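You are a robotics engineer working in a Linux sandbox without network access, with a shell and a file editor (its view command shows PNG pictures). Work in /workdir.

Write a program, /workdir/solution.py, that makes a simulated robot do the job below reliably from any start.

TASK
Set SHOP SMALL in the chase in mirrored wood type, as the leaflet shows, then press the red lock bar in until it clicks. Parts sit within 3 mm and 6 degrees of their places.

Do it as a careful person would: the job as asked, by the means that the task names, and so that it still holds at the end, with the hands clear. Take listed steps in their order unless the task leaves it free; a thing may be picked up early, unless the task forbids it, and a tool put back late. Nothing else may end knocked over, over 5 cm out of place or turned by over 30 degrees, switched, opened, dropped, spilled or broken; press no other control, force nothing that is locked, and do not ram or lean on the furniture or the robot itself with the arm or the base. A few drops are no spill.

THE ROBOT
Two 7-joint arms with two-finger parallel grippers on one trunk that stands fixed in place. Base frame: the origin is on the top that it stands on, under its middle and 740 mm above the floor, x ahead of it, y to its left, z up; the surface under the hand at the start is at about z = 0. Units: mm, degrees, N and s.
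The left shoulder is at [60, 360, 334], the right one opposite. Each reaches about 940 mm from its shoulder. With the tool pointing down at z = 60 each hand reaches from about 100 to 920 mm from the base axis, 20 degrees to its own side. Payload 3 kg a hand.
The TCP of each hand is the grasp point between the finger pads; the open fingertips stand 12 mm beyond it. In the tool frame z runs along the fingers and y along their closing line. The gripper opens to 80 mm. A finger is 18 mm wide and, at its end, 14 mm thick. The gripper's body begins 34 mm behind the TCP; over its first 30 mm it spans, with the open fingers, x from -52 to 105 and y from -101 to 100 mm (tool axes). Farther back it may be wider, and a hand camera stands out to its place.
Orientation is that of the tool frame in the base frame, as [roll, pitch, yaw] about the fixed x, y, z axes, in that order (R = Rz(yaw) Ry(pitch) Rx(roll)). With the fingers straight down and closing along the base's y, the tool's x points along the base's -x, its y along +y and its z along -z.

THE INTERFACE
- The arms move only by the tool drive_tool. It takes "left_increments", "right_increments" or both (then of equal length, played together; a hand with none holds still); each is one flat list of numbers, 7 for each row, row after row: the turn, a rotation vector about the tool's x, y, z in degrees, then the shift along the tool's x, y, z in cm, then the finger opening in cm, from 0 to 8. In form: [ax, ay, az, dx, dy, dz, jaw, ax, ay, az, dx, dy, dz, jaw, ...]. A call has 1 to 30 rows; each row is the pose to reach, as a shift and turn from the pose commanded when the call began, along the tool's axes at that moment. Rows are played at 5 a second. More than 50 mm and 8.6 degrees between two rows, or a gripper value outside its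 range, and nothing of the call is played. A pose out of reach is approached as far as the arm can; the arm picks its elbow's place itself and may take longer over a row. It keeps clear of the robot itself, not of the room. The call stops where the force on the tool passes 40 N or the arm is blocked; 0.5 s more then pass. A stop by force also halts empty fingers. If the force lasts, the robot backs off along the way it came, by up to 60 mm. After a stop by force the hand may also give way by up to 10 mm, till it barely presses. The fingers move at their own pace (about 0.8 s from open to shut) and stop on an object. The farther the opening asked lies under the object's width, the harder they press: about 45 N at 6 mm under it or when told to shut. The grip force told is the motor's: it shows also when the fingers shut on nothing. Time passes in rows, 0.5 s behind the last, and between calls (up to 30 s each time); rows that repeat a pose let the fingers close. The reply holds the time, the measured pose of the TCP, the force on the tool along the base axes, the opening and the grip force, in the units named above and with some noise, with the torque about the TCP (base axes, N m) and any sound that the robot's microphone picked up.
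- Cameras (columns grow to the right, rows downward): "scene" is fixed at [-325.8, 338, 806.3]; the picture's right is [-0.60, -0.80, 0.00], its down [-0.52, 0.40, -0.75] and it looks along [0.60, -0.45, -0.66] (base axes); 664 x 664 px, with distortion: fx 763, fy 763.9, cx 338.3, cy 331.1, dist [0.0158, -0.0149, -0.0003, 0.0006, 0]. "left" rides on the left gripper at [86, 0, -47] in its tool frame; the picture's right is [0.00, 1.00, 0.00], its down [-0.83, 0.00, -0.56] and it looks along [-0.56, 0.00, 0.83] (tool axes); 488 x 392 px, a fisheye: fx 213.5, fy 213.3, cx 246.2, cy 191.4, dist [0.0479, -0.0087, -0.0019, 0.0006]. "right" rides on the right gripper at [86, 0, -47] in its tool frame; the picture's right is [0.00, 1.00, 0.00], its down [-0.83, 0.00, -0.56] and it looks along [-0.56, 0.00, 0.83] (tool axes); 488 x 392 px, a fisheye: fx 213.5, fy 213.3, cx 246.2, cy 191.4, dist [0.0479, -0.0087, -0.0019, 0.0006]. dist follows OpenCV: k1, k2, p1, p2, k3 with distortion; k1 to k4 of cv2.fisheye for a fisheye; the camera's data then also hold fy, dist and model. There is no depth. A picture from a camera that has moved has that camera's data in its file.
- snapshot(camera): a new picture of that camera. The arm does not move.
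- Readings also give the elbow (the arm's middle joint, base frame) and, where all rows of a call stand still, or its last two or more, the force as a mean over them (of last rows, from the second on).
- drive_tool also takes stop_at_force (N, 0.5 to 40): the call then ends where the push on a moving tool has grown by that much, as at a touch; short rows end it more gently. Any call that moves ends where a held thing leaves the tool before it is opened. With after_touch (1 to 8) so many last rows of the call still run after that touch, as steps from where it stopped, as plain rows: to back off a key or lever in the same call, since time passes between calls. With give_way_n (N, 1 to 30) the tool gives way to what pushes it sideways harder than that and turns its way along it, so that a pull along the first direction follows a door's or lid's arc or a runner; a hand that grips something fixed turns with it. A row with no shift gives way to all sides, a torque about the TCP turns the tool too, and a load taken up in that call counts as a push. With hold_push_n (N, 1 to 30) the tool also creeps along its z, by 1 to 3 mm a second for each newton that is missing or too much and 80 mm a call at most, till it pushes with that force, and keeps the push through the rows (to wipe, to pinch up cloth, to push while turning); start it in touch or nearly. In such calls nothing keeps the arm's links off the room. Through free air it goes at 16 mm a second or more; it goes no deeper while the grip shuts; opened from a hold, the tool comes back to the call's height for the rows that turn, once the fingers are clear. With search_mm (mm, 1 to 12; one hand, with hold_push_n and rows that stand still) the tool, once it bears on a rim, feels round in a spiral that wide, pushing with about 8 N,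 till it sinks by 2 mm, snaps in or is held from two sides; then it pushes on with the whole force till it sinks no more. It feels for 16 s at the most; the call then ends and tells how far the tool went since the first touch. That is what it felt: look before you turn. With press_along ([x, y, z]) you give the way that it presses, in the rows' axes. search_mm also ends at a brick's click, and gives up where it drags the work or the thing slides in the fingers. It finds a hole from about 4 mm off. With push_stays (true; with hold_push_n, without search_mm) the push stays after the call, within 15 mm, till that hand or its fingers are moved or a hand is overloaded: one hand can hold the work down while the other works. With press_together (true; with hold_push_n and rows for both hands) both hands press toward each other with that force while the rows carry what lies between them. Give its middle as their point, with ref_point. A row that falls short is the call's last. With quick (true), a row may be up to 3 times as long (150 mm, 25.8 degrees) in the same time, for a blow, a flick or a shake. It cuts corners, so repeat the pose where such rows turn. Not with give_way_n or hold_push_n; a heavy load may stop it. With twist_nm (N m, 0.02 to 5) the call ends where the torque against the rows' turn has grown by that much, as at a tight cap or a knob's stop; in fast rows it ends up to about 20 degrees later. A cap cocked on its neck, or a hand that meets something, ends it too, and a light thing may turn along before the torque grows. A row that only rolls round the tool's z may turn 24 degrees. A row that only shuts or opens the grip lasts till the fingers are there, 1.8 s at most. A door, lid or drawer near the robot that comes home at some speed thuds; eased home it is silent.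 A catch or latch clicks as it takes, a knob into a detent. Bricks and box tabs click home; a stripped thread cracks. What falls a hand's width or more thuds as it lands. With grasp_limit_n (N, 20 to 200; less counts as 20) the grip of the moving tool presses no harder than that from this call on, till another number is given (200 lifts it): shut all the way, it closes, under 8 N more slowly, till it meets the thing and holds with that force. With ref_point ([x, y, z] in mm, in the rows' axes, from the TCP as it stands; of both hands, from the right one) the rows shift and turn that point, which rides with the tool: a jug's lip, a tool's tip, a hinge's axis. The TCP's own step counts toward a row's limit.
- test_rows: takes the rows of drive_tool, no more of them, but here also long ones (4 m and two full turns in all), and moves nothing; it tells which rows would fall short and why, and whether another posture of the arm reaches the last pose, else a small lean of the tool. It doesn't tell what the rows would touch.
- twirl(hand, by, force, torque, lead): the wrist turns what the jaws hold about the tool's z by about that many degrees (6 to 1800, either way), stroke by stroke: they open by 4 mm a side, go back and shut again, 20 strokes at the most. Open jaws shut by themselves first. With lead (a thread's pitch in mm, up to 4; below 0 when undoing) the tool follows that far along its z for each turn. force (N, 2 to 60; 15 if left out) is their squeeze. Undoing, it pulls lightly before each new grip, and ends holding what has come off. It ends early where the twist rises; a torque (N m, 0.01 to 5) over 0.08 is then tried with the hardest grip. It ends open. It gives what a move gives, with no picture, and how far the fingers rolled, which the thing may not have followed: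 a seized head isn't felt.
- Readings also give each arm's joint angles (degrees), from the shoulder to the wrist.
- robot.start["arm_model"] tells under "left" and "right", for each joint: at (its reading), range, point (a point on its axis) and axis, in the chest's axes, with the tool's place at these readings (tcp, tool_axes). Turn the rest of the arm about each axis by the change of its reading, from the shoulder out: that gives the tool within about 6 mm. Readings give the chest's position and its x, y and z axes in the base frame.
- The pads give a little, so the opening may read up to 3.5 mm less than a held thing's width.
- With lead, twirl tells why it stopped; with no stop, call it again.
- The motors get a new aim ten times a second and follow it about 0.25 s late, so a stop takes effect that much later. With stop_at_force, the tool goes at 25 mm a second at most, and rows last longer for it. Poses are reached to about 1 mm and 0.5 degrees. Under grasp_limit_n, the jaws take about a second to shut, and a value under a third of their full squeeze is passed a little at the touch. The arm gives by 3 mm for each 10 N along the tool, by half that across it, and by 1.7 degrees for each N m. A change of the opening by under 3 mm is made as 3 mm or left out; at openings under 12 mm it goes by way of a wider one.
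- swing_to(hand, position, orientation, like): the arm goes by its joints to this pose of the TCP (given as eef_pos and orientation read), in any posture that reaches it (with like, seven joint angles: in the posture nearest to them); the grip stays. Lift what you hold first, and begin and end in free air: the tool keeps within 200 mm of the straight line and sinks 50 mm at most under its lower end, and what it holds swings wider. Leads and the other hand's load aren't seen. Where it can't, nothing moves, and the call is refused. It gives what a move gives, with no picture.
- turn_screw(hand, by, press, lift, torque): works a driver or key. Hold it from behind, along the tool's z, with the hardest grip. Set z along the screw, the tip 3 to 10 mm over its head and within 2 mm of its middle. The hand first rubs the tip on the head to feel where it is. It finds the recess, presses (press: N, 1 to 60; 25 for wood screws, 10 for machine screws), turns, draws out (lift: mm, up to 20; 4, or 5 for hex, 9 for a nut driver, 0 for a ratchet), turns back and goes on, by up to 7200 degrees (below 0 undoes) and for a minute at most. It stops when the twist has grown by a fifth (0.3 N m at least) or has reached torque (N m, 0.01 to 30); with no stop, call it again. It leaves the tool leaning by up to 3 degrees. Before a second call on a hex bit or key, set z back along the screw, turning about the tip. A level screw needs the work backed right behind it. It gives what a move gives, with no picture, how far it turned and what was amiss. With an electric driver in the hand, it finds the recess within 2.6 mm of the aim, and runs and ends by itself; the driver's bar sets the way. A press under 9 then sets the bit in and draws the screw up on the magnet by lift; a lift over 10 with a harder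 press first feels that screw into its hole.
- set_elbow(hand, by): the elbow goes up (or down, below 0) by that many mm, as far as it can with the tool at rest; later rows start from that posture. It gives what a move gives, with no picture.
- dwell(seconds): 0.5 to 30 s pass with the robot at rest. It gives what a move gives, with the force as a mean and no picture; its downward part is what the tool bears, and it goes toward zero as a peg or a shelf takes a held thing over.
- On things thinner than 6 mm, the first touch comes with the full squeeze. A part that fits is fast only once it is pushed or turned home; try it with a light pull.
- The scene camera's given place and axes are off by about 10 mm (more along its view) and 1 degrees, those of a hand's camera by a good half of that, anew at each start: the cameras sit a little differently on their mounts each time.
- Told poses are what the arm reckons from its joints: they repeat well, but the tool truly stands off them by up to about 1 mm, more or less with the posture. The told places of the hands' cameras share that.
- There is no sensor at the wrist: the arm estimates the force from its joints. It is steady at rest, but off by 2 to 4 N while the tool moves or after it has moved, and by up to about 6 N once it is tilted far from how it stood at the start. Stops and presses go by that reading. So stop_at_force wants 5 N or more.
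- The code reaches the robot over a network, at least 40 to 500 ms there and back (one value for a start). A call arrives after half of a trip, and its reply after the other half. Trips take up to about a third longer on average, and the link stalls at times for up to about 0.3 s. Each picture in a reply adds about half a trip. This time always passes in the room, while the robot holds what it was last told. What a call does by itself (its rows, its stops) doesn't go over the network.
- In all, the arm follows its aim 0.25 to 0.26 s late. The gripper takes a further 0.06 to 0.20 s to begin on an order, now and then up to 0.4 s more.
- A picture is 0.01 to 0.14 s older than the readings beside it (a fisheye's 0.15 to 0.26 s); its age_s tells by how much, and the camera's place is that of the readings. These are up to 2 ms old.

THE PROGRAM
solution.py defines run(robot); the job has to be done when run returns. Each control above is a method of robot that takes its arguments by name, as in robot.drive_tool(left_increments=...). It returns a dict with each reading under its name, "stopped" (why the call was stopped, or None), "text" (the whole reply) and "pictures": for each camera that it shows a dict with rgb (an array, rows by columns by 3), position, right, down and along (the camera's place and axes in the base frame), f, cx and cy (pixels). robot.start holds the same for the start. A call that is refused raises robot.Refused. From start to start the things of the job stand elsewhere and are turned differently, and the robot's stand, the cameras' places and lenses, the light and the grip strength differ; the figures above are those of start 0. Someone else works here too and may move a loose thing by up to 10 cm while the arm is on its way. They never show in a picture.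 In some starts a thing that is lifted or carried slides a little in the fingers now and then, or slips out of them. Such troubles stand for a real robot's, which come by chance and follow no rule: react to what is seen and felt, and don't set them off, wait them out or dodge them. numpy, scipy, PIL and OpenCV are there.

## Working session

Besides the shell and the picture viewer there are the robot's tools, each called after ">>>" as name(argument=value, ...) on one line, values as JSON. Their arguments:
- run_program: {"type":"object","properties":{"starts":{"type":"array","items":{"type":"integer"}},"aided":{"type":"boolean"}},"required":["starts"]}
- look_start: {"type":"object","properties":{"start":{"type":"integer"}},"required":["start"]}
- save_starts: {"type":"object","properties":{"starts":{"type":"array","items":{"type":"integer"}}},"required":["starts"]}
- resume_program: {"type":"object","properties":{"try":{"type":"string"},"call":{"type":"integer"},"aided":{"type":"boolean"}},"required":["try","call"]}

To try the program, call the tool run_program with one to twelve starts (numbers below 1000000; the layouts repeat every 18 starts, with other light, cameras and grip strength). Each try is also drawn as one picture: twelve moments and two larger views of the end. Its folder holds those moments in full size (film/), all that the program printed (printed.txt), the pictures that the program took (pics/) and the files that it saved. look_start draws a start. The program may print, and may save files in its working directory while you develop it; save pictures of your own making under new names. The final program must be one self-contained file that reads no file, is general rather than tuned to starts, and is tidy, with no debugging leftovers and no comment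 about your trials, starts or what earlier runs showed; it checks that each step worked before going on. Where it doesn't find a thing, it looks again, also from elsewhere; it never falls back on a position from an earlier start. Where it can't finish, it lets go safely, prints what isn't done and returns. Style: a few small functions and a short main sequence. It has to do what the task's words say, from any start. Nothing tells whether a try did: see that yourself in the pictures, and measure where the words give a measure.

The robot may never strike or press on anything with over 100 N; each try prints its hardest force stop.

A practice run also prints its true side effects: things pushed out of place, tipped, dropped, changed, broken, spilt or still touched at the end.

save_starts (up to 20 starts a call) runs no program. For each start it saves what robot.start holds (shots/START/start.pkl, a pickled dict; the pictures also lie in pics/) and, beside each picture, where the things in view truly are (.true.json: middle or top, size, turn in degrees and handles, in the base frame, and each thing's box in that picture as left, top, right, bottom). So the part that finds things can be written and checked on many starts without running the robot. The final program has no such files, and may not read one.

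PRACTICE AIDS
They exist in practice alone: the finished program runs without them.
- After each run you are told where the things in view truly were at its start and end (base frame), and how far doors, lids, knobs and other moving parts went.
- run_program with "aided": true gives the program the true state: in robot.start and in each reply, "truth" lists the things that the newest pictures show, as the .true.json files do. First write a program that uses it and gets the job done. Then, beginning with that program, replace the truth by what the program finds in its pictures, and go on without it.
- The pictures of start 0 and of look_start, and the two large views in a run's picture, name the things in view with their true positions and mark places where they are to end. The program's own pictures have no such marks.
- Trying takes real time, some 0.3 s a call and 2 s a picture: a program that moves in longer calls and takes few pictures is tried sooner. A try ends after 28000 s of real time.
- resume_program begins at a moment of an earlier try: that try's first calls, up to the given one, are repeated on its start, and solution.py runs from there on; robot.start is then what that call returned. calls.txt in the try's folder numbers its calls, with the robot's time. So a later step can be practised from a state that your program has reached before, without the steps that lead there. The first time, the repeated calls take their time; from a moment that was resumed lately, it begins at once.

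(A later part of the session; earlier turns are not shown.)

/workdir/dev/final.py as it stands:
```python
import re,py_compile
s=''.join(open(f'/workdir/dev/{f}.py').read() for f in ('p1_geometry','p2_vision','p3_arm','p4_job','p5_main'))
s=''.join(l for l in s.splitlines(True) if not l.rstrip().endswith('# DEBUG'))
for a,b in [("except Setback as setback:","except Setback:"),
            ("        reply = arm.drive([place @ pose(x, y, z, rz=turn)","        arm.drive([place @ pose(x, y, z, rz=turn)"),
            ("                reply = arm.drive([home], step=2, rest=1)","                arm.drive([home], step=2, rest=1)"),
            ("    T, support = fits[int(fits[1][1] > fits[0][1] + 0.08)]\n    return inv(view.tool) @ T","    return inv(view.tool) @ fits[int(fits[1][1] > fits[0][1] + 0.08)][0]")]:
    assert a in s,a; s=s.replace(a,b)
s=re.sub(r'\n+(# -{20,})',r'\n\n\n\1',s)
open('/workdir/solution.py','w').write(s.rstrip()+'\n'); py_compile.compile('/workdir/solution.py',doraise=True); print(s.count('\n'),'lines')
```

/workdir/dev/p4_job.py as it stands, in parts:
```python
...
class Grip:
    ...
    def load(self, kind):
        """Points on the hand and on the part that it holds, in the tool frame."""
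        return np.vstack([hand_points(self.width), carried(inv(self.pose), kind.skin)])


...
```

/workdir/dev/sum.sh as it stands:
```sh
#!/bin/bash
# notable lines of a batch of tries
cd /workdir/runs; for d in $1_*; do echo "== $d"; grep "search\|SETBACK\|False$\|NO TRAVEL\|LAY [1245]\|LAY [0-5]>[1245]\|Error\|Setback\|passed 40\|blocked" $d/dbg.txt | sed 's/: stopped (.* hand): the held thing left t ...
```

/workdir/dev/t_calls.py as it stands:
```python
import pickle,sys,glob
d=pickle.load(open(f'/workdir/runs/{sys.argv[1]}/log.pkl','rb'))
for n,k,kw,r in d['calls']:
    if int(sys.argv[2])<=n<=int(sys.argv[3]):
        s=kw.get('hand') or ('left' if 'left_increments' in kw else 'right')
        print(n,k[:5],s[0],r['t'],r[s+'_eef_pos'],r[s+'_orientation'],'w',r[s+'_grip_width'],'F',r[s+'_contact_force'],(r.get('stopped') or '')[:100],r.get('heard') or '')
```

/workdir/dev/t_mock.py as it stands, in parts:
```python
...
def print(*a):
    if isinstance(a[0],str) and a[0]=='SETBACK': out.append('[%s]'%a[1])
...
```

>>> run_program(starts=[46,50,51,52,53,54,55,56,60,62,64,69], aided=true)

```text
start 46: the program ran to its end; ended at 876 s after 456 calls; force stops 0; side effects: none; picture: runs/035_start46/film.png
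truly, at the start (base frame, mm): type letter s middle [350.0, 199.0, 12.0], turned -142.0 degrees; type letter h middle [458.0, 127.0, 12.0], turned 35.0 degrees; type letter o middle [226.0, 234.0, 12.0], turned 71.0 degrees; type letter p middle [507.0, -114.0, 12.0], turned -172.0 degrees; type letter s middle [250.0, -78.0, 12.0], turned 66.0 degrees; type letter m middle [461.0, 380.0, 12.0], turned 101.0 degrees; type letter a middle [185.0, -41.0, 12.0], turned 155.0 degrees; type letter l middle [172.0, 399.0, 12.0], turned 158.0 degrees; type letter l middle [176.0, 301.0, 12.0], turned 60.0 degrees; spacing block middle [408.0, -164.0, 9.0], turned 94.0 degrees; spacing strip middle [390.0, -275.0, 9.0], turned 138.0 degrees; lock bar middle [278.0, 24.0, 11.0], turned 90.0 degrees; type setting leaflet middle [645.0, -1.0, 133.0], turned -90.0 degrees
truly, at the end (base frame, mm): type letter s middle [365.0, -54.0, 18.0], turned -90.0 degrees; type letter h middle [416.0, -28.0, 18.0], turned 90.0 degrees; type letter o middle [416.0, -1.0, 18.0], turned 90.0 degrees; type letter p middle [417.0, 23.0, 18.0], turned -90.0 degrees; type letter s middle [416.0, -54.0, 18.0], turned 90.0 degrees; type letter m middle [364.0, -24.0, 18.0], turned -90.0 degrees; type letter a middle [364.0, 9.0, 18.0], turned -90.0 degrees; type letter l middle [364.0, 55.0, 18.0], turned -90.0 degrees; type letter l middle [364.0, 35.0, 18.0], turned -90.0 degrees; spacing block middle [417.0, 49.0, 15.0], turned 90.0 degrees; spacing strip middle [390.0, -1.0, 15.0], turned 90.0 degrees; lock bar middle [333.0, 0.0, 24.0], turned -90.0 degrees; type setting leaflet middle [645.0, -1.0, 133.0], turned -90.0 degrees
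DONE
cpu 107 searches 1

start 50: the program ran to its end; ended at 912 s after 476 calls; force stops 0; side effects: none; picture: runs/035_start50/film.png
truly, at the start (base frame, mm): type letter s middle [316.0, 242.0, 12.0], turned -97.0 degrees; type letter h middle [209.0, -15.0, 12.0], turned 10.0 degrees; type letter o middle [136.0, 185.0, 12.0], turned 100.0 degrees; type letter p middle [341.0, 134.0, 12.0], turned -172.0 degrees; type letter s middle [269.0, 357.0, 12.0], turned -157.0 degrees; type letter m middle [411.0, 174.0, 12.0], turned 135.0 degrees; type letter a middle [411.0, 89.0, 12.0], turned 16.0 degrees; type letter l middle [102.0, 47.0, 12.0], turned -139.0 degrees; type letter l middle [397.0, 354.0, 12.0], turned -22.0 degrees; spacing block middle [411.0, -197.0, 9.0], turned 121.0 degrees; spacing strip middle [98.0, -86.0, 9.0], turned -150.0 degrees; lock bar middle [233.0, -305.0, 10.0], turned 10.0 degrees; type setting leaflet middle [595.0, -27.0, 133.0], turned -90.0 degrees
truly, at the end (base frame, mm): type letter s middle [366.0, -104.0, 18.0], turned -90.0 degrees; type letter h middle [366.0, -78.0, 18.0], turned -90.0 degrees; type letter o middle [366.0, -51.0, 18.0], turned -90.0 degrees; type letter p middle [366.0, -27.0, 18.0], turned -90.0 degrees; type letter s middle [314.0, -104.0, 18.0], turned 90.0 degrees; type letter m middle [314.0, -74.0, 18.0], turned -90.0 degrees; type letter a middle [314.0, -41.0, 18.0], turned -90.0 degrees; type letter l middle [315.0, -15.0, 18.0], turned -90.0 degrees; type letter l middle [315.0, 5.0, 18.0], turned -90.0 degrees; spacing block middle [367.0, -1.0, 15.0], turned 90.0 degrees; spacing strip middle [340.0, -50.0, 15.0], turned 90.0 degrees; lock bar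 middle [283.0, -50.0, 24.0], turned 90.0 degrees; type setting leaflet middle [595.0, -27.0, 133.0], turned -90.0 degrees
DONE
cpu 131 searches 1

start 51: the program ran to its end; ended at 908 s after 451 calls; force stops 1, the hardest at 40 N; side effects: none; picture: runs/035_start51/film.png
truly, at the start (base frame, mm): type letter s middle [187.0, 204.0, 12.0], turned -117.0 degrees; type letter h middle [313.0, 45.0, 12.0], turned 9.0 degrees; type letter o middle [181.0, 104.0, 12.0], turned -44.0 degrees; type letter p middle [395.0, -315.0, 12.0], turned 163.0 degrees; type letter s middle [72.0, 241.0, 12.0], turned 32.0 degrees; type letter m middle [175.0, -139.0, 12.0], turned -178.0 degrees; type letter a middle [177.0, -248.0, 12.0], turned -75.0 degrees; type letter l middle [153.0, -50.0, 12.0], turned 39.0 degrees; type letter l middle [216.0, -17.0, 12.0], turned 119.0 degrees; spacing block middle [239.0, -278.0, 9.0], turned 23.0 degrees; spacing strip middle [374.0, -392.0, 9.0], turned 168.0 degrees; lock bar middle [151.0, -482.0, 10.0], turned 8.0 degrees; type setting leaflet middle [583.0, -168.0, 133.0], turned -91.0 degrees
truly, at the end (base frame, mm): type letter s middle [366.0, -204.0, 18.0], turned -90.0 degrees; type letter h middle [366.0, -178.0, 18.0], turned -90.0 degrees; type letter o middle [367.0, -151.0, 18.0], turned -90.0 degrees; type letter p middle [366.0, -126.0, 18.0], turned -90.0 degrees; type letter s middle [314.0, -204.0, 18.0], turned 90.0 degrees; type letter m middle [314.0, -174.0, 18.0], turned -90.0 degrees; type letter a middle [314.0, -141.0, 18.0], turned -90.0 degrees; type letter l middle [314.0, -94.0, 18.0], turned -90.0 degrees; type letter l middle [314.0, -115.0, 18.0], turned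 -90.0 degrees; spacing block middle [367.0, -100.0, 15.0], turned -90.0 degrees; spacing strip middle [340.0, -149.0, 15.0], turned -90.0 degrees; lock bar middle [283.0, -150.0, 24.0], turned -90.0 degrees; type setting leaflet middle [583.0, -168.0, 133.0], turned -91.0 degrees
DONE
cpu 94 searches 0

start 52: the program ran to its end; ended at 925 s after 477 calls; force stops 0; side effects: none; picture: runs/035_start52/film.png
truly, at the start (base frame, mm): type letter s middle [240.0, 272.0, 12.0], turned 129.0 degrees; type letter h middle [389.0, 517.0, 12.0], turned -167.0 degrees; type letter o middle [325.0, 425.0, 12.0], turned -132.0 degrees; type letter p middle [251.0, -117.0, 12.0], turned 143.0 degrees; type letter s middle [433.0, 258.0, 12.0], turned -96.0 degrees; type letter m middle [464.0, -38.0, 12.0], turned 69.0 degrees; type letter a middle [490.0, 425.0, 12.0], turned 151.0 degrees; type letter l middle [257.0, 154.0, 12.0], turned -81.0 degrees; spacing block middle [432.0, -209.0, 9.0], turned -167.0 degrees; spacing strip middle [325.0, -65.0, 9.0], turned -7.0 degrees; lock bar middle [219.0, -205.0, 10.0], turned 4.0 degrees; type setting leaflet middle [653.0, 105.0, 133.0], turned -89.0 degrees
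truly, at the end (base frame, mm): type letter s middle [364.0, 46.0, 18.0], turned -90.0 degrees; type letter h middle [417.0, 72.0, 18.0], turned 90.0 degrees; type letter o middle [417.0, 99.0, 18.0], turned 90.0 degrees; type letter p middle [417.0, 124.0, 18.0], turned -90.0 degrees; type letter s middle [417.0, 46.0, 18.0], turned -90.0 degrees; type letter m middle [364.0, 76.0, 18.0], turned -90.0 degrees; type letter a middle [364.0, 110.0, 18.0], turned -90.0 degrees; type letter l middle [364.0, 156.0, 18.0], turned -90.0 degrees; type letter l middle [364.0, 136.0, 18.0], turned -90.0 degrees; spacing block middle [416.0, 150.0, 15.0], turned -90.0 degrees; spacing strip middle [390.0, 100.0, 15.0], turned 90.0 degrees; lock bar middle [333.0, 100.0, 24.0], turned 90.0 degrees; type setting leaflet middle [653.0, 105.0, 133.0], turned -89.0 degrees
DONE
cpu 111 searches 2

start 53: the program ran to its end; ended at 969 s after 459 calls; force stops 0; side effects: none; picture: runs/035_start53/film.png
truly, at the start (base frame, mm): type letter s middle [426.0, -185.0, 12.0], turned 8.0 degrees; type letter h middle [126.0, 53.0, 12.0], turned 69.0 degrees; type letter o middle [71.0, 85.0, 12.0], turned 1.0 degrees; type letter p middle [506.0, 314.0, 12.0], turned -57.0 degrees; type letter s middle [199.0, 15.0, 12.0], turned -167.0 degrees; type letter m middle [520.0, 248.0, 12.0], turned 124.0 degrees; type letter a middle [371.0, 185.0, 12.0], turned 120.0 degrees; type letter l middle [309.0, 332.0, 12.0], turned -54.0 degrees; type letter l middle [198.0, -120.0, 12.0], turned 20.0 degrees; spacing block middle [407.0, -344.0, 9.0], turned 79.0 degrees; spacing strip middle [282.0, -316.0, 9.0], turned -173.0 degrees; lock bar middle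 [114.0, -58.0, 10.0], turned -84.0 degrees; type setting leaflet middle [595.0, -13.0, 133.0], turned -89.0 degrees
truly, at the end (base frame, mm): type letter s middle [314.0, -104.0, 18.0], turned -90.0 degrees; type letter h middle [366.0, -78.0, 18.0], turned 90.0 degrees; type letter o middle [366.0, -51.0, 18.0], turned -90.0 degrees; type letter p middle [366.0, -27.0, 18.0], turned -90.0 degrees; type letter s middle [366.0, -104.0, 18.0], turned -90.0 degrees; type letter m middle [314.0, -74.0, 18.0], turned -90.0 degrees; type letter a middle [314.0, -41.0, 18.0], turned -90.0 degrees; type letter l middle [314.0, 5.0, 18.0], turned -90.0 degrees; type letter l middle [314.0, -15.0, 18.0], turned -90.0 degrees; spacing block middle [366.0, 0.0, 15.0], turned 90.0 degrees; spacing strip middle [340.0, -50.0, 15.0], turned -90.0 degrees; lock bar middle [283.0, -50.0, 24.0], turned -90.0 degrees; type setting leaflet middle [595.0, -13.0, 133.0], turned -89.0 degrees
DONE
cpu 114 searches 1

start 54: the program ran to its end; ended at 953 s after 472 calls; force stops 0; side effects: none; picture: runs/035_start54/film.png
truly, at the start (base frame, mm): type letter s middle [154.0, 72.0, 12.0], turned -139.0 degrees; type letter h middle [566.0, 221.0, 12.0], turned -111.0 degrees; type letter o middle [283.0, 16.0, 12.0], turned -52.0 degrees; type letter p middle [397.0, 154.0, 12.0], turned -87.0 degrees; type letter s middle [404.0, 13.0, 12.0], turned 56.0 degrees; type letter m middle [562.0, 155.0, 12.0], turned 139.0 degrees; type letter a middle [236.0, -219.0, 12.0], turned -84.0 degrees; type letter l middle [136.0, 157.0, 12.0], turned 152.0 degrees; type letter l middle [320.0, 227.0, 12.0], turned -82.0 degrees; spacing block middle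 [300.0, -401.0, 9.0], turned -155.0 degrees; spacing strip middle [256.0, -299.0, 9.0], turned -171.0 degrees; lock bar middle [577.0, -453.0, 10.0], turned 119.0 degrees; type setting leaflet middle [605.0, -124.0, 133.0], turned -81.0 degrees
truly, at the end (base frame, mm): type letter s middle [364.0, -204.0, 18.0], turned 90.0 degrees; type letter h middle [417.0, -178.0, 18.0], turned -90.0 degrees; type letter o middle [417.0, -151.0, 18.0], turned -90.0 degrees; type letter p middle [417.0, -126.0, 18.0], turned -90.0 degrees; type letter s middle [417.0, -204.0, 18.0], turned 90.0 degrees; type letter m middle [365.0, -174.0, 18.0], turned -90.0 degrees; type letter a middle [365.0, -140.0, 18.0], turned -90.0 degrees; type letter l middle [365.0, -94.0, 18.0], turned -90.0 degrees; type letter l middle [364.0, -114.0, 18.0], turned -90.0 degrees; spacing block middle [416.0, -100.0, 15.0], turned 90.0 degrees; spacing strip middle [391.0, -150.0, 15.0], turned -90.0 degrees; lock bar middle [333.0, -150.0, 24.0], turned 90.0 degrees; type setting leaflet middle [605.0, -124.0, 133.0], turned -81.0 degrees
DONE
cpu 122 searches 1

start 55: the program ran to its end; ended at 844 s after 460 calls; force stops 0; side effects: none; picture: runs/035_start55/film.png
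truly, at the start (base frame, mm): type letter s middle [246.0, 0.0, 12.0], turned -5.0 degrees; type letter h middle [303.0, 168.0, 12.0], turned -132.0 degrees; type letter o middle [373.0, 241.0, 12.0], turned 105.0 degrees; type letter p middle [460.0, 165.0, 12.0], turned 60.0 degrees; type letter s middle [596.0, 150.0, 12.0], turned -56.0 degrees; type letter m middle [456.0, 33.0, 12.0], turned -105.0 degrees; type letter a middle [230.0, 126.0, 12.0], turned -9.0 degrees; type letter l middle [393.0, 117.0, 12.0], turned 95.0 degrees; type letter l middle [336.0, 66.0, 12.0], turned 145.0 degrees; spacing block middle [236.0, -285.0, 9.0], turned 15.0 degrees; spacing strip middle [284.0, -476.0, 9.0], turned -98.0 degrees; lock bar middle [181.0, -154.0, 10.0], turned 46.0 degrees; type setting leaflet middle [633.0, -114.0, 133.0], turned -86.0 degrees
truly, at the end (base frame, mm): type letter s middle [416.0, -154.0, 18.0], turned -90.0 degrees; type letter h middle [416.0, -128.0, 18.0], turned -90.0 degrees; type letter o middle [416.0, -101.0, 18.0], turned 90.0 degrees; type letter p middle [416.0, -76.0, 18.0], turned -90.0 degrees; type letter s middle [364.0, -154.0, 18.0], turned -90.0 degrees; type letter m middle [364.0, -124.0, 18.0], turned -90.0 degrees; type letter a middle [364.0, -90.0, 18.0], turned -90.0 degrees; type letter l middle [364.0, -44.0, 18.0], turned -90.0 degrees; type letter l middle [364.0, -65.0, 18.0], turned -90.0 degrees; spacing block middle [416.0, -50.0, 15.0], turned 90.0 degrees; spacing strip middle [390.0, -100.0, 15.0], turned -90.0 degrees; lock bar middle [333.0, -100.0, 24.0], turned -90.0 degrees; type setting leaflet middle [633.0, -114.0, 133.0], turned -86.0 degrees
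DONE
cpu 163 searches 1

start 56: the program ran to its end; ended at 740 s after 428 calls; force stops 0; side effects: none; picture: runs/035_start56/film.png
truly, at the start (base frame, mm): type letter s middle [489.0, 232.0, 12.0], turned -3.0 degrees; type letter h middle [161.0, 194.0, 12.0], turned 102.0 degrees; type letter o middle [213.0, 325.0, 12.0], turned 37.0 degrees; type letter p middle [233.0, 30.0, 12.0], turned 144.0 degrees; type letter s middle [427.0, 234.0, 12.0], turned 167.0 degrees; type letter m middle [468.0, 137.0, 12.0], turned -161.0 degrees; type letter a middle [509.0, 11.0, 12.0], turned 171.0 degrees; type letter l middle [416.0, 59.0, 12.0], turned 177.0 degrees; type letter l middle [225.0, 109.0, 12.0], turned -141.0 degrees; spacing block middle [478.0, -252.0, 9.0], turned -154.0 degrees; spacing strip middle [201.0, -300.0, 9.0], turned 11.0 degrees; lock bar middle [185.0, -166.0, 10.0], turned -14.0 degrees; type setting leaflet middle [650.0, -51.0, 133.0], turned -91.0 degrees
truly, at the end (base frame, mm): type letter s middle [365.0, -154.0, 18.0], turned -90.0 degrees; type letter h middle [417.0, -128.0, 18.0], turned -90.0 degrees; type letter o middle [416.0, -101.0, 18.0], turned -90.0 degrees; type letter p middle [416.0, -76.0, 18.0], turned -90.0 degrees; type letter s middle [417.0, -154.0, 18.0], turned 90.0 degrees; type letter m middle [364.0, -124.0, 18.0], turned -90.0 degrees; type letter a middle [364.0, -91.0, 18.0], turned -90.0 degrees; type letter l middle [364.0, -65.0, 18.0], turned -90.0 degrees; type letter l middle [364.0, -45.0, 18.0], turned -90.0 degrees; spacing block middle [417.0, -50.0, 15.0], turned -90.0 degrees; spacing strip middle [390.0, -101.0, 15.0], turned 90.0 degrees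; lock bar middle [333.0, -100.0, 24.0], turned 90.0 degrees; type setting leaflet middle [650.0, -51.0, 133.0], turned -91.0 degrees
DONE
cpu 63 searches 0

start 60: the program ran to its end; ended at 1078 s after 524 calls; force stops 0; side effects: none; picture: runs/035_start60/film.png
truly, at the start (base frame, mm): type letter s middle [172.0, 192.0, 12.0], turned 61.0 degrees; type letter h middle [296.0, 286.0, 12.0], turned 75.0 degrees; type letter o middle [364.0, 109.0, 12.0], turned 53.0 degrees; type letter p middle [172.0, 70.0, 12.0], turned 171.0 degrees; type letter m middle [270.0, 79.0, 12.0], turned -4.0 degrees; type letter l middle [189.0, 367.0, 12.0], turned -23.0 degrees; type letter l middle [376.0, 414.0, 12.0], turned 111.0 degrees; spacing block middle [285.0, -234.0, 9.0], turned 109.0 degrees; spacing strip middle [333.0, -342.0, 9.0], turned -83.0 degrees; type setting leaflet middle [591.0, -35.0, 133.0], turned -90.0 degrees
truly, at the end (base frame, mm): type letter s middle [366.0, -104.0, 18.0], turned 90.0 degrees; type letter h middle [366.0, -78.0, 18.0], turned 90.0 degrees; type letter o middle [366.0, -51.0, 18.0], turned 90.0 degrees; type letter p middle [366.0, -26.0, 18.0], turned -90.0 degrees; type letter s middle [314.0, -103.0, 18.0], turned 90.0 degrees; type letter m middle [314.0, -73.0, 18.0], turned -90.0 degrees; type letter a middle [314.0, -40.0, 18.0], turned -90.0 degrees; type letter l middle [315.0, -14.0, 18.0], turned -90.0 degrees; type letter l middle [315.0, 6.0, 18.0], turned -90.0 degrees; spacing block middle [367.0, 0.0, 15.0], turned 90.0 degrees; spacing strip middle [340.0, -51.0, 15.0], turned -90.0 degrees; lock bar middle [283.0, -50.0, 24.0], turned 90.0 degrees; type setting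 leaflet middle [591.0, -35.0, 133.0], turned -90.0 degrees
DONE
cpu 162 searches 2

start 62: the program ran to its end; ended at 1018 s after 553 calls; force stops 1, the hardest at 54 N; side effects: none; picture: runs/035_start62/film.png
truly, at the start (base frame, mm): type letter s middle [205.0, 75.0, 12.0], turned 105.0 degrees; type letter h middle [307.0, 203.0, 12.0], turned 6.0 degrees; type letter o middle [112.0, 206.0, 12.0], turned 156.0 degrees; type letter p middle [466.0, 298.0, 12.0], turned -161.0 degrees; type letter s middle [318.0, 36.0, 12.0], turned 87.0 degrees; type letter m middle [99.0, 77.0, 12.0], turned 32.0 degrees; type letter a middle [168.0, -60.0, 12.0], turned -125.0 degrees; type letter l middle [445.0, -48.0, 12.0], turned 150.0 degrees; type letter l middle [417.0, 211.0, 12.0], turned -84.0 degrees; spacing block middle [467.0, -225.0, 9.0], turned 110.0 degrees; spacing strip middle [197.0, -436.0, 9.0], turned 110.0 degrees; lock bar middle [270.0, -266.0, 10.0], turned -121.0 degrees; type setting leaflet middle [582.0, 37.0, 133.0], turned -90.0 degrees
truly, at the end (base frame, mm): type letter s middle [314.0, -154.0, 18.0], turned 90.0 degrees; type letter h middle [366.0, -128.0, 18.0], turned -90.0 degrees; type letter o middle [366.0, -101.0, 18.0], turned 90.0 degrees; type letter p middle [366.0, -76.0, 18.0], turned -90.0 degrees; type letter s middle [366.0, -154.0, 18.0], turned 90.0 degrees; type letter m middle [314.0, -124.0, 18.0], turned -90.0 degrees; type letter a middle [314.0, -90.0, 18.0], turned -90.0 degrees; type letter l middle [314.0, -65.0, 18.0], turned -90.0 degrees; type letter l middle [314.0, -44.0, 18.0], turned -90.0 degrees; spacing block middle [366.0, -50.0, 15.0], turned 90.0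 degrees; spacing strip middle [340.0, -100.0, 15.0], turned -90.0 degrees; lock bar middle [283.0, -100.0, 24.0], turned -90.0 degrees; type setting leaflet middle [582.0, 37.0, 133.0], turned -90.0 degrees
DONE
cpu 145 searches 1

start 64: the program ran to its end; ended at 806 s after 439 calls; force stops 0; side effects: none; picture: runs/035_start64/film.png
truly, at the start (base frame, mm): type letter s middle [350.0, 199.0, 12.0], turned -142.0 degrees; type letter h middle [458.0, 127.0, 12.0], turned 35.0 degrees; type letter o middle [226.0, 234.0, 12.0], turned 71.0 degrees; type letter p middle [507.0, -114.0, 12.0], turned -172.0 degrees; type letter s middle [250.0, -78.0, 12.0], turned 66.0 degrees; type letter m middle [461.0, 380.0, 12.0], turned 101.0 degrees; type letter a middle [185.0, -41.0, 12.0], turned 155.0 degrees; type letter l middle [172.0, 399.0, 12.0], turned 158.0 degrees; type letter l middle [176.0, 301.0, 12.0], turned 60.0 degrees; spacing block middle [408.0, -164.0, 9.0], turned 94.0 degrees; spacing strip middle [390.0, -275.0, 9.0], turned 138.0 degrees; lock bar middle [278.0, 24.0, 11.0], turned 90.0 degrees; type setting leaflet middle [645.0, -1.0, 133.0], turned -90.0 degrees
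truly, at the end (base frame, mm): type letter s middle [365.0, -54.0, 18.0], turned -90.0 degrees; type letter h middle [416.0, -28.0, 18.0], turned 90.0 degrees; type letter o middle [417.0, -1.0, 18.0], turned 90.0 degrees; type letter p middle [417.0, 24.0, 18.0], turned -90.0 degrees; type letter s middle [416.0, -54.0, 18.0], turned 90.0 degrees; type letter m middle [364.0, -24.0, 18.0], turned -90.0 degrees; type letter a middle [364.0, 9.0, 18.0], turned -90.0 degrees; type letter l middle [364.0, 55.0, 18.0], turned -90.0 degrees; type letter l middle [364.0, 35.0, 18.0], turned -90.0 degrees; spacing block middle [417.0, 50.0, 15.0], turned 90.0 degrees; spacing strip middle [390.0, 0.0, 15.0], turned 90.0 degrees; lock bar middle [333.0, 0.0, 24.0], turned -90.0 degrees; type setting leaflet middle [645.0, -1.0, 133.0], turned -90.0 degrees
DONE
cpu 87 searches 0

start 69: the program ran to its end; ended at 958 s after 466 calls; force stops 0; side effects: none; picture: runs/035_start69/film.png
truly, at the start (base frame, mm): type letter s middle [187.0, 204.0, 12.0], turned -117.0 degrees; type letter h middle [313.0, 45.0, 12.0], turned 9.0 degrees; type letter o middle [181.0, 104.0, 12.0], turned -44.0 degrees; type letter p middle [395.0, -315.0, 12.0], turned 163.0 degrees; type letter s middle [72.0, 241.0, 12.0], turned 32.0 degrees; type letter m middle [175.0, -139.0, 12.0], turned -178.0 degrees; type letter a middle [177.0, -248.0, 12.0], turned -75.0 degrees; type letter l middle [153.0, -50.0, 12.0], turned 39.0 degrees; type letter l middle [216.0, -17.0, 12.0], turned 119.0 degrees; spacing block middle [239.0, -278.0, 9.0], turned 23.0 degrees; spacing strip middle [374.0, -392.0, 9.0], turned 168.0 degrees; lock bar middle [151.0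, -482.0, 10.0], turned 8.0 degrees; type setting leaflet middle [583.0, -168.0, 133.0], turned -91.0 degrees
truly, at the end (base frame, mm): type letter s middle [367.0, -204.0, 18.0], turned -90.0 degrees; type letter h middle [367.0, -178.0, 18.0], turned -90.0 degrees; type letter o middle [367.0, -151.0, 18.0], turned -90.0 degrees; type letter p middle [367.0, -126.0, 18.0], turned -90.0 degrees; type letter s middle [314.0, -204.0, 18.0], turned 90.0 degrees; type letter m middle [314.0, -174.0, 18.0], turned -90.0 degrees; type letter a middle [315.0, -141.0, 18.0], turned -90.0 degrees; type letter l middle [314.0, -95.0, 18.0], turned -90.0 degrees; type letter l middle [315.0, -115.0, 18.0], turned -90.0 degrees; spacing block middle [367.0, -100.0, 15.0], turned -90.0 degrees; spacing strip middle [341.0, -150.0, 15.0], turned -90.0 degrees; lock bar middle [283.0, -150.0, 24.0], turned -90.0 degrees; type setting leaflet middle [583.0, -168.0, 133.0], turned -91.0 degrees
DONE
cpu 95 searches 0
```

```bash
cd /workdir/dev; ./sum.sh 035; for s in 51 62; do grep -n -B6 -A5 "passed 40\|blocked\|40 N" ../runs/035_start$s/dbg.txt | cut -c1-190; done;  grep -n -B6 -A5 "passed 40\|blocked\|40 N" ../runs/033_start36/dbg.txt | cut -c1-190
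```

```text
== 035_start46
NO TRAVEL the right hand fell short
NO TRAVEL the left hand fell short
SETBACK the L slipped out 320
#331 search L [184.3 393.3  99.7] 2 v 49 None true [([190.0, 384.0, 12.0], -169.0, 0)]
== 035_start50
#287 search A [410.   89.9  11.5] 4 v 41 A(471.0,151.1,11.5 y21.4 r300 s0.81) rest 0 true [([470.0, 151.0, 12.0], 22.0, 0)]
== 035_start51
== 035_start52
SETBACK the left arm didn't arrive DROP 103
#119 search O [476.9 193.7  99.6] 4 v 17 O(504.5,159.7,13.0 y150.5 r0 s0.85) rest 2 true [([504.0, 160.0, 13.0], 150.0, 90)]
#122 take O(504.5,159.7,13.0 y150.5 r0 s0.85) left 4.4 lean 15 0 0 LAY 2>2 [ 342.7 -251.6   13. ] w42
#147 search O [ 350.8 -259.8   13. ] 4 v 23 O(350.8,-259.4,13.0 y134.9 r0 s0.79) rest 2 true [([351.0, -260.0, 13.0], 135.0, 90)]
#151 take O(350.8,-259.4,13.0 y134.9 r0 s0.79) left 2.8 lean 23 0 0 LAY 2>0 [ 347.5 -142.8    4.9] w42
== 035_start53
set block [ 0.  -1.  -0.5] 0.26 False
#224 search block [367.3  -0.1  15. ] 4 v 32 block(366.9,0.1,16.0 y-89.4 r0 s0.76) rest 0 true [([366.0, 0.0, 15.0], 90.0, 0)]
set strip [ 0.5  2.  -0.6] 0.16 False
== 035_start54
SETBACK the left arm didn't arrive DROP 248
#266 search M [421.6 128.5  99.7] 4 v 36 M(436.2,149.9,21.0 y96.0 r0 s0.80) rest 4 true [([436.0, 150.0, 21.0], 96.0, 90)]
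#274 take M(436.2,149.9,21.0 y96.0 r0 s0.80) right 2.4 lean 22 0 0 LAY 4>0 [323.9  32.9   7.9] w35
== 035_start55
set block [ 0.2  0.  -1.1] 0.37 False
#226 search block [417.  -50.3  15. ] 4 v 31 block(416.1,-50.8,16.8 y-89.2 r0 s0.64) rest 0 true [([416.0, -50.0, 15.0], 90.0, 0)]
set strip [-0.4  1.   0.8] 0.14 False
== 035_start56
== 035_start60
SETBACK the bar slipped out 391
#419 search bar [  75.7 -170.6  100.4] 4 v 56 bar(81.6,-216.0,10.0 y-69.4 r0 s0.90) rest 3 true [([81.0, -216.0, 10.0], -69.0, 90)]
SETBACK the left arm didn't arrive DROP 434
#451 search bar [264.5 -71.7 100.3] 4 v 61 bar(322.2,-69.0,38.1 y-176.6 r0 s0.84) rest 3 true [([322.0, -69.0, 38.0], 3.0, 102)]
== 035_start62
SETBACK the left arm didn't arrive DROP 158
#175 search P [ 369.9 -254.2   99.8] 4 v 24 P(365.8,-272.8,11.5 y-176.9 r300 s0.96) rest 0 true [([366.0, -273.0, 12.0], -177.0, 0)]
== 035_start64
NO TRAVEL the right hand fell short
NO TRAVEL the left hand fell short
== 035_start69
31-    [ 3 -2 13] -> [ 0.1 -2.1 13.1] [0.0, 2.6, -1.0]
32-    [ 0.1 -2.  -2. ] -> [ 0.  -1.8  1. ] [-0.1, 0.7, -0.1]
33-set block [-1.1 -0.4  0.1] 0.87 True
34-#178 take strip(374.7,-391.7,9.1 y168.2 r218 s0.92) right 0.7 lean 0 0 0 SET w10
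35-held strip [ 0.2 -0.  -1.3  0.  -0.2  0.1] 0.91
36-    [0 0 2] -> [ 0.7 -0.4  1.4] [0.0, 1.1, 0.1]
37:   #189 t=365 drive_tool stopped in row 2 (right hand): the force on the tool passed its limit at 40 N (the reading None
38-    [ 0  0 -2] -> [-0.6  0.8  0.9] [-1.3, 1.2, 0.2]
39-set strip [-0.3  0.6  0.2] 0.79 True
40-  pushed [-1.8 -0.   0.3  0.3  0.  -0. ] [-3.6, 0.6, 1.5]
41-set strip [ 0.2 -0.5  0.1] 0.85 True
42-#219 take S(71.7,241.5,11.5 y31.9 r569 s0.56) right 5.4 lean 30 0 0 LAY 0>0 [300.5  30.    0. ] w24
80-#401 take bar(289.0,119.6,10.2 y135.2 r287 s0.95) right 3.8 lean 22 0 0 LAY 3>0 [231.7  61.9   1.7] w50
81-held bar [-0.4 -0.2  1.2  0.   0.9  0.4] 0.86
82-#418 take bar(231.3,64.0,18.3 y135.2 r223 s0.88) right -1.2 lean 2 0 0 SET w12
83-held bar [ 1.3  0.2 -1.5 -0.2  0.1  0. ] 0.74
84-    [ 0  0 -2] -> [-0.1 -0.2  3.2] [-1.1, -0.2, -0.2]
85-set bar [ 1.3  0.1 -0.3] 0.69 True
86:   #445 t=743 drive_tool stopped in row 2 (right hand): the force on the tool passed its limit at 40 N (the reading snap
87-pressed 9 0.6573467292978279 [-2.0, -1.7, 6.0] True
88-set bar [-0. -0. -0.] 0.81 True
```

```bash
cd /workdir/dev; python t_calls.py 035_start51 186 192 | cut -c1-260; python t_calls.py 035_start62 433 448 | cut -c1-300; grep -n -B6 -A5 "passed its" ../runs/033_start36/dbg.txt | cut -c1-190; grep -h "pressed" ../runs/03[345]_*/dbg.txt | cut -c1-80; grep -n -B4 -A3 "NO TRAVEL" ../runs/035_start64/dbg.txt | cut -c1-170
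```

```text
186 drive r 359.8 [310.6, -149.8, 39.4] [180.0, -0.2, -69.8] w 9.2 F [-0.4, 1.1, 0.5]  
187 drive r 361.8 [310.1, -150.4, 24.9] [180.0, -0.2, -69.9] w 9.2 F [0.0, 1.1, 0.1]  
188 drive r 364.2 [310.3, -149.9, 25.1] [179.5, 0.0, -89.6] w 9.2 F [0.2, 1.6, -1.3]  
189 drive r 365.4 [311.4, -149.2, 24.4] [179.6, -0.1, -89.6] w 9.2 F [-1.3, 1.2, 0.2] stopped in row 2 (right hand): the force on the tool passed its limit at 40 N (the readings are from 
190 drive r 367.2 [311.2, -149.3, 24.3] [179.5, -0.1, -89.6] w 14.2 F [-1.8, 1.5, 0.9]  
191 drive r 368.9 [311.1, -149.4, 64.1] [179.5, 0.0, -89.6] w 14.2 F [0.9, 1.9, 0.6]  
192 drive r 371.5 [311.1, -149.1, 64.1] [179.5, -0.1, -89.6] w 79.9 F [0.8, 1.9, 0.6]  
433 drive l 805.7 [416.7, 211.6, 58.0] [-179.6, -0.3, -175.9] w 19.4 F [2.4, 0.3, 1.6]  
434 swing l 807.3 [464.5, 97.1, 68.1] [-179.6, -0.4, -176.6] w 19.4 F [-1.0, -0.4, 2.3]  
435 swing l 808.5 [472.8, -32.0, 83.5] [-179.8, -0.3, -177.6] w 19.4 F [0.3, 1.7, 0.1]  
436 swing l 810.5 [438.2, -161.9, 72.7] [-179.8, -0.2, -178.4] w 19.4 F [-1.0, 1.2, -0.2]  
437 swing l 812.5 [360.7, -279.7, 58.7] [179.9, 0.0, 179.9] w 19.4 F [0.0, 1.7, 3.2]  
438 drive l 813.5 [360.2, -280.0, 58.8] [180.0, 0.0, 179.8] w 19.4 F [-0.1, 0.9, 3.3]  
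440 drive l 817.6 [360.2, -281.1, 19.2] [180.0, 0.1, 179.8] w 19.4 F [-0.3, 0.6, 4.9]  
441 drive l 819.1 [360.7, -280.1, 18.1] [180.0, 0.1, -179.7] w 32.3 F [1.8, -1.0, 2.0]  
442 drive l 820.5 [360.0, -280.6, 58.3] [180.0, 0.1, -179.7] w 32.3 F [-0.8, -0.1, -0.3]  
443 swing l 823.6 [360.8, -279.8, 63.3] [179.9, -0.1, 89.9] w 32.3 F [-1.3, 0.4, 2.6]  
444 drive l 825.8 [360.7, -279.9, 63.1] [179.9, -0.1, 90.0] w 79.6 F [-1.2, 0.4, 2.6]  
446 drive l 827.5 [360.4, -281.1, 53.6] [179.9, 0.0, 91.0] w 53.6 F [0.0, -0.2, 4.4]  
447 drive l 830.6 [361.4, -280.7, 23.8] [179.9, -0.1, 90.9] w 53.6 F [0.4, 1.1, 3.8]  
448 drive l 832.4 [361.5, -280.8, 23.7] [179.9, 0.0, 90.5] w 41.0 F [0.8, 1.0, 4.3]  
80-#401 take bar(289.0,119.6,10.2 y135.2 r287 s0.95) right 3.8 lean 22 0 0 LAY 3>0 [231.7  61.9   1.7] w50
81-held bar [-0.4 -0.2  1.2  0.   0.9  0.4] 0.86
82-#418 take bar(231.3,64.0,18.3 y135.2 r223 s0.88) right -1.2 lean 2 0 0 SET w12
83-held bar [ 1.3  0.2 -1.5 -0.2  0.1  0. ] 0.74
84-    [ 0  0 -2] -> [-0.1 -0.2  3.2] [-1.1, -0.2, -0.2]
85-set bar [ 1.3  0.1 -0.3] 0.69 True
86:   #445 t=743 drive_tool stopped in row 2 (right hand): the force on the tool passed its limit at 40 N (the reading snap
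87-pressed 9 0.6573467292978279 [-2.0, -1.7, 6.0] True
88-set bar [-0. -0. -0.] 0.81 True
pressed 13 0.6930219898919674 [-3.7, -4.6, 12.4] True
pressed 10 0.8218988167507746 [-0.5, -1.0, 3.5] True
pressed 15 0.6898142804040432 [-4.2, -6.5, 14.6] True
pressed 8 0.7436428285511596 [0.0, -0.1, 9.0] True
pressed 13 0.5203520917477462 [-2.5, -2.0, 11.8] True
pressed 15 0.9012275717897751 [-5.3, 8.8, 19.4] True
pressed 15 -0.12517007198862729 [-2.7, 2.7, 19.8] True
pressed 12 0.6686886791334672 [-2.8, -2.2, 13.3] True
pressed 9 0.6573467292978279 [-2.0, -1.7, 6.0] True
pressed 14 0.6805618560494935 [-4.5, -3.1, 14.4] True
pressed 12 0.8682134648318041 [-4.5, -3.2, 12.8] True
pressed 14 0.28057062688746015 [-2.5, 3.2, 13.8] True
pressed 12 0.7772717787400794 [-2.8, -7.1, 11.1] True
pressed 12 0.3719823596342664 [-2.2, -1.3, 9.6] True
pressed 15 0.15960776389660936 [-5.4, 7.2, 17.1] True
pressed 14 0.5080541004125081 [1.1, -4.8, 19.6] True
pressed 16 0.06714938676019244 [-5.4, 6.4, 19.9] True
pressed 9 0.45680838547359315 [-1.3, 1.3, 0.1] True
pressed 11 0.4936026671601681 [1.2, -0.8, 8.3] True
pressed 16 0.15550989391503123 [-1.5, 6.6, 16.8] True
pressed 15 0.840400311990436 [-2.3, -7.3, 21.8] True
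pressed 10 0.2423524565446158 [-2.6, -1.6, 2.7] True
pressed 14 0.17362538595507715 [-3.3, 4.5, 16.4] True
pressed 12 0.3186017186031336 [-2.4, -2.6, 9.9] True
pressed 14 0.5139029331161282 [-2.6, 4.5, 14.0] True
pressed 11 0.38521021406352673 [-2.3, 4.7, 10.1] True
pressed 15 0.4935539140770828 [-6.1, -4.1, 20.5] True
pressed 14 0.11352853932682194 [-4.2, -3.1, 17.5] True
pressed 15 0.3919943075790613 [-2.5, -3.1, 18.8] True
pressed 15 0.2973444332185693 [-3.6, -3.8, 16.7] True
pressed 13 1.037985747325763 [0.0, -3.8, 14.4] True
pressed 11 0.1886151611590421 [2.7, -0.1, 0.4] True
pressed 16 0.1981058794103845 [-4.6, 5.1, 18.7] True
pressed 17 0.007684028316965907 [-1.9, 6.6, 19.0] True
64-    [3 0 3] -> [0.2 0.1 3.3] [-0.7, 1.6, 0.8]
65-    [ 0.2  0.  -2. ] -> [-0.3  0.3  0.5] [-0.4, 1.2, 2.4]
66-set L [-0.7  0.2  0.2] 0.92 True
67-   #304 REFUSED swing_to it found no way there; nothing moved
68:NO TRAVEL the right hand fell short
69-   #310 REFUSED swing_to it found no way there; nothing moved
70:NO TRAVEL the left hand fell short
71-#316 take L(171.8,399.7,11.5 y157.5 r222 s0.78) left 10.4 lean 53 15 0 LAY 0>0 [350.2 270.4   0. ] w42
72-held L [-3.7  0.4  3.   0.  -0.  -0.4] 0.59
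73-#334 take L(359.3,271.0,11.5 y-179.8 r192 s1.00) right -1.7 lean 0 0 0 SET w42
```

```bash
cd /workdir/dev; grep -n "54 N\|limit" ../runs/035_start62/*.txt | cut -c1-300; python - <<'E'
import pickle
d=pickle.load(open('/workdir/runs/035_start62/log.pkl','rb'))
for n,k,kw,r in d['calls']:
    if r.get('stopped'): print(n,k,r['stopped'][:200])
E
grep -n -A4 -B3 "#15[0-9] " ../runs/035_start62/dbg.txt | cut -c1-200
```

```text
../runs/035_start62/dbg.txt:103:   #550 t=1014 drive_tool stopped in row 2 (right hand): the force on the tool passed its limit at 54 N (the reading snap
61 drive_tool stopped in row 13 (left hand): the force on the tool changed by as much as was asked; the commanded pose now lies on the row's line, as far along as the tool got
88 drive_tool stopped in row 13 (right hand): the force on the tool changed by as much as was asked; the commanded pose now lies on the row's line, as far along as the tool got
89 drive_tool stopped in row 3 (right hand): the force on the tool changed by as much as was asked; the commanded pose now lies on the row's line, as far along as the tool got
123 drive_tool stopped in row 12 (right hand): the force on the tool changed by as much as was asked; the commanded pose now lies on the row's line, as far along as the tool got
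124 drive_tool stopped in row 3 (right hand): the force on the tool changed by as much as was asked; the commanded pose now lies on the row's line, as far along as the tool got
158 swing_to stopped (left hand): the held thing left the tool; the commanded pose is now the measured one
193 drive_tool stopped in row 13 (left hand): the force on the tool changed by as much as was asked; the commanded pose now lies on the row's line, as far along as the tool got
194 drive_tool stopped in row 2 (left hand): the force on the tool changed by as much as was asked; the commanded pose now lies on the row's line, as far along as the tool got
212 drive_tool stopped in row 17 (left hand): the force on the tool changed by as much as was asked; the commanded pose now lies on the row's line, as far along as the tool got
228 drive_tool stopped in row 13 (left hand): the force on the tool changed by as much as was asked; the commanded pose now lies on the row's line, as far along as the tool got
229 drive_tool stopped in row 7 (left hand): the force on the tool changed by as much as was asked; the commanded pose now lies on the row's line, as far along as the tool got
307 drive_tool stopped in row 14 (left hand): the force on the tool changed by as much as was asked; the commanded pose now lies on the row's line, as far along as the tool got
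352 drive_tool stopped in row 13 (left hand): the force on the tool changed by as much as was asked; the commanded pose now lies on the row's line, as far along as the tool got
386 drive_tool stopped in row 14 (left hand): the force on the tool changed by as much as was asked; the commanded pose now lies on the row's line, as far along as the tool got
387 drive_tool stopped in row 2 (left hand): the force on the tool changed by as much as was asked; the commanded pose now lies on the row's line, as far along as the tool got
421 drive_tool stopped in row 13 (left hand): the force on the tool changed by as much as was asked; the commanded pose now lies on the row's line, as far along as the tool got
458 drive_tool stopped in row 6 (left hand): the force on the tool changed by as much as was asked; the commanded pose now lies on the row's line, as far along as the tool got
530 drive_tool stopped in row 12 (right hand): the force on the tool changed by as much as was asked; the commanded pose now lies on the row's line, as far along as the tool got
550 drive_tool stopped in row 2 (right hand): the force on the tool passed its limit at 54 N (the readings are from after the stop); the commanded pose is now the measured one
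21-set O [ 0.4  0.1 -0. ] 0.98 True
22-#136 take P(466.5,298.3,11.5 y-160.9 r235 s0.95) left 0.5 lean 0 0 0 LAY 0>0 [ 359.9 -280.2    0. ] w22
23-held P [ 0.9  0.  -0.2 -0.   0.1 -0.4] 0.58
24:#153 take P(359.7,-281.0,11.5 y-179.7 r233 s0.88) left -1.7 lean 0 0 0 SET w42
25:   #158 t=287 swing_to stopped (left hand): the held thing left the tool; the commanded pose is now the measured  None
26-SETBACK the left arm didn't arrive: stopped (left hand): the held thing left the tool; the commanded pose is now the measured one 158
27-#175 search P [ 369.9 -254.2   99.8] 4 views from 24 P(365.8,-272.8,11.5 y-176.9 r300 s0.96) rest 0 true [([366.0, -273.0, 12.0], -177.0, 0)]
28-set O [ 0.4 -0.2  0.4] 0.82 True
29-set O [ 0.4  0.1 -0.1] 0.97 True
```

```bash
cd /workdir/dev; python t_calls.py 035_start62 532 552 | cut -c1-150;  python t_calls.py 033_start36 435 446 | cut -c1-150; cd ../runs; grep -h "passed its limit" 0[23]*_*/dbg.txt | cut -c1-130 | head -30; grep -l "passed its limit" 0[23]*_*/dbg.txt
```

```text
532 drive r 993.8 [281.8, -100.3, 83.7] [179.8, 0.7, -89.5] w 15.6 F [1.6, -0.5, -0.8]  
533 drive r 996.0 [282.0, -100.3, 83.7] [179.8, 0.7, -89.5] w 80.0 F [1.6, -0.5, -0.9]  
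535 swing r 999.2 [283.0, -99.9, 98.7] [-179.8, -0.1, 0.0] w 80.0 F [0.7, -1.6, -0.2]  
536 drive r 1001.4 [283.0, -99.8, 98.5] [-179.8, -0.1, 0.0] w 0.0 F [0.9, -1.1, 0.0]  
538 drive r 1002.7 [282.7, -101.7, 64.9] [179.7, 0.0, 0.1] w 0.0 F [0.4, -1.6, 0.9]  
539 drive r 1003.6 [282.6, -101.8, 63.9] [179.7, 0.0, 0.1] w 0.0 F [1.5, -1.9, 0.0]  
540 drive r 1004.6 [282.4, -101.8, 62.9] [179.7, 0.0, 0.1] w 0.0 F [2.1, -2.1, 0.2]  
541 drive r 1005.5 [282.5, -101.8, 61.6] [179.7, 0.0, 0.1] w 0.0 F [1.0, -1.0, 0.0]  
542 drive r 1006.5 [282.6, -101.9, 60.9] [179.7, 0.0, 0.1] w 0.0 F [1.2, -0.8, -1.0]  
543 drive r 1007.4 [282.5, -101.9, 59.8] [179.7, 0.0, 0.1] w 0.0 F [1.8, -1.2, -1.0]  
544 drive r 1008.4 [282.4, -101.9, 58.8] [179.7, 0.0, 0.1] w 0.0 F [2.3, -1.1, -0.6]  
545 drive r 1009.4 [282.6, -101.8, 57.8] [179.7, 0.0, 0.1] w 0.0 F [2.1, -0.7, -0.5]  
546 drive r 1010.3 [282.5, -101.6, 56.8] [179.7, 0.0, 0.1] w 0.0 F [-0.2, -1.5, -0.6]  
547 drive r 1011.3 [282.5, -101.6, 55.6] [179.7, 0.0, 0.1] w 0.0 F [0.3, -1.1, 0.2]  
548 drive r 1012.2 [282.6, -101.6, 55.2] [179.7, 0.0, 0.1] w 0.0 F [1.0, 0.3, 0.2]  
549 drive r 1013.2 [282.5, -101.5, 55.2] [179.8, 0.0, 0.1] w 0.0 F [-0.5, -3.3, 12.3]  
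550 drive r 1014.5 [282.3, -101.6, 54.2] [179.6, 0.0, 0.1] w 0.0 F [2.7, -0.1, 0.4] stopped in row 2 (right hand): the force on the tool passed its li
551 drive r 1015.7 [282.2, -100.8, 113.7] [179.7, 0.0, 0.0] w 0.0 F [1.2, -0.6, 0.3]  
552 drive r 1018.0 [282.1, -101.0, 113.4] [-179.9, 0.0, 0.1] w 80.0 F [1.7, -1.2, -1.1]  
435 drive r 732.7 [332.1, -150.3, 63.2] [179.8, -0.2, -0.1] w 0.0 F [-0.6, -1.4, -0.2]  
436 drive r 733.6 [332.8, -150.5, 62.2] [179.9, -0.2, 0.0] w 0.0 F [-0.6, -1.6, 0.4]  
437 drive r 734.6 [332.9, -150.6, 61.1] [179.9, -0.2, 0.0] w 0.0 F [-0.5, -1.5, 0.6]  
438 drive r 735.5 [332.8, -150.4, 60.3] [179.9, -0.2, 0.0] w 0.0 F [-0.5, -1.3, 0.2]  
439 drive r 736.5 [332.9, -150.5, 59.1] [179.9, -0.2, 0.0] w 0.0 F [-0.6, -1.2, 0.3]  
440 drive r 737.5 [332.7, -150.4, 58.2] [179.9, -0.2, 0.0] w 0.0 F [-0.5, -0.9, 0.7]  
441 drive r 738.5 [332.8, -150.6, 57.0] [179.9, -0.2, 0.0] w 0.0 F [-0.3, -0.6, 0.6]  
442 drive r 739.5 [332.9, -150.5, 56.1] [179.9, -0.2, 0.0] w 0.0 F [-0.3, -0.4, 0.7]  
443 drive r 740.4 [333.0, -150.4, 55.6] [179.9, -0.2, 0.0] w 0.0 F [-0.6, -1.2, 3.8]  
444 drive r 741.5 [332.7, -150.2, 55.4] [179.9, -0.2, 0.0] w 0.0 F [-1.7, -1.6, 6.2]  
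445 drive r 743.1 [332.6, -150.5, 54.6] [179.8, 0.0, -0.1] w 0.0 F [-2.0, -1.7, 6.0] stopped in row 2 (right hand): the force on the tool passed its l
446 drive r 744.3 [332.6, -150.0, 113.4] [179.8, -0.1, -0.1] w 0.0 F [-1.8, -1.0, -0.1]  
   #403 t=740 drive_tool stopped in row 10 (right hand): the force on the tool passed its limit at 40 N (the readin snap
   #449 t=834 drive_tool stopped in row 10 (right hand): the force on the tool passed its limit at 44 N (the readin snap
   #236 t=422 drive_tool stopped in row 17 (left hand): the force on the tool passed its limit at 40 N (the reading None
   #448 t=922 drive_tool stopped in row 9 (right hand): the force on the tool passed its limit at 40 N (the reading None
   #437 t=760 drive_tool stopped in row 10 (right hand): the force on the tool passed its limit at 52 N (the readin snap
   #1084 t=1999 drive_tool stopped in row 10 (right hand): the force on the tool passed its limit at 69 N (the readin snap
   #445 t=743 drive_tool stopped in row 2 (right hand): the force on the tool passed its limit at 40 N (the reading snap
   #189 t=365 drive_tool stopped in row 2 (right hand): the force on the tool passed its limit at 40 N (the reading None
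   #550 t=1014 drive_tool stopped in row 2 (right hand): the force on the tool passed its limit at 54 N (the reading snap
028_start4/dbg.txt
028_start6/dbg.txt
029_start2/dbg.txt
029_start9/dbg.txt
030_start19/dbg.txt
030_start26/dbg.txt
033_start36/dbg.txt
035_start51/dbg.txt
035_start62/dbg.txt
```

```bash
cd /workdir/dev; python final.py; awk 'length>120 {print NR": "$0}' ../solution.py
```

```text
1499 lines
191:         direct = [i for i, R in enumerate(RESTS) for _, axis, _ in self.holds if abs(np.cross(R[2, :3], (0, 0, 1))[axis]) > 0.5]
366:     neutral = ramp(blue - 0.85 * red + norm(points - view.camera[:3, 3], axis=-1) / 1500, 0.1, 0.18)  # hue blurs with range
447:         x = least_squares(lambda x: np.r_[x[3:] / (6, 6, 12, 0.7, 0.7, 0.7), misfits(x).ravel()], np.zeros(9), loss='soft_l1').x
475:     return sheet @ inv(SHEET), (support - 0.35) * sum(v.shows(carried(sheet, LEAFLET_EDGES[:, :3])).sum() for v in views)
676:         self.zero, self.axes, self.pivots = np.array(model['at']), unit(np.array(model['axis'])), np.add(model['point'], chest)
680:         self.base = placed(pose(*self.shoulder[:2]), [box((-155, -95, 0), (72, 95, 20)), box((-135, -70, 0), (62, 70, 140)),
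751:             step = np.degrees(J @ np.linalg.solve(J.swapaxes(1, 2) @ J + 30 * np.eye(6), error[..., None]))[..., 0] * ease
783:         """For tool poses: the easiest posture a lift above each, from which it is reached, and its cost (inf if none)."""
894:         standing = [b for part in self.loose + self.set if part is not but and part.middle[2] > 17 for b in part.boxes(3)]
966:             self.chase = calibrate(arm, [(view, *fit(CHASE_EDGES, [view], self.chase, (5, 5, 5, 1, 1, 2), (5, 4, 3, 2, 2)))
975:             tools = [pose(*place[:2], rz=turn) @ hand_at(-back, 0, z, 0) for back, z in ((0, 120), (60, 170), (140, 270))]
1064:     onto, pad = [pose(rz=90), np.eye(4), pose(rx=90)], np.array([(x, 0, z) for x in range(-8, 9, 2) for z in range(-8, 12, 2)])
1138:     """For the poses that a part may have at its goal: the cost of getting there with a grip, the pose and the posture."""
1181:     spots = np.array([spot @ turn for spot in free_spots(bench, part, count) for turn in headings(45)]).reshape(-1, 4, 4)
1189:         grips = [g for last in kind.next_rests(after) for g in laying_grips(kind, after, last)[:4]] or setting_grips(kind)
1215:             move = sets and plan_setting(bench, part, goal) or plan_laying(bench, part, goal) or plan_laying(bench, part, goal, 20)
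1262:     fits = [fit(model, [view], raised(view.tool @ held, -slid), (2.5, 0.7, 2.5, 0.3, 0.5, 1), (8, 5, 3, 2, 2), pivot=view.tool)
1384:                 verdicts.append(seen.support > (0.3 if part.name == 'strip' else 0.4) and near(seen.pose, meant.pose, mm, 6))
1394:             close = found and distance(carried(found.pose, part.kind.skin), part.boxes()).max() < 5 and not rest_of(found.pose)
1404:     """Set parts in their slots, in order, until all are seen to be there. Strays in the chase are cleared away first."""
1421:     for arm, T, joints, cost in sorted(options, key=lambda o: o[3][0] + o[0].parked + abs(o[2] - o[0].joints).max() / 200):
1486:     amiss = [part.name for part in bench.set if part.name != 'strip' and astray(bench, part, [view])]    # the rows hide it
```

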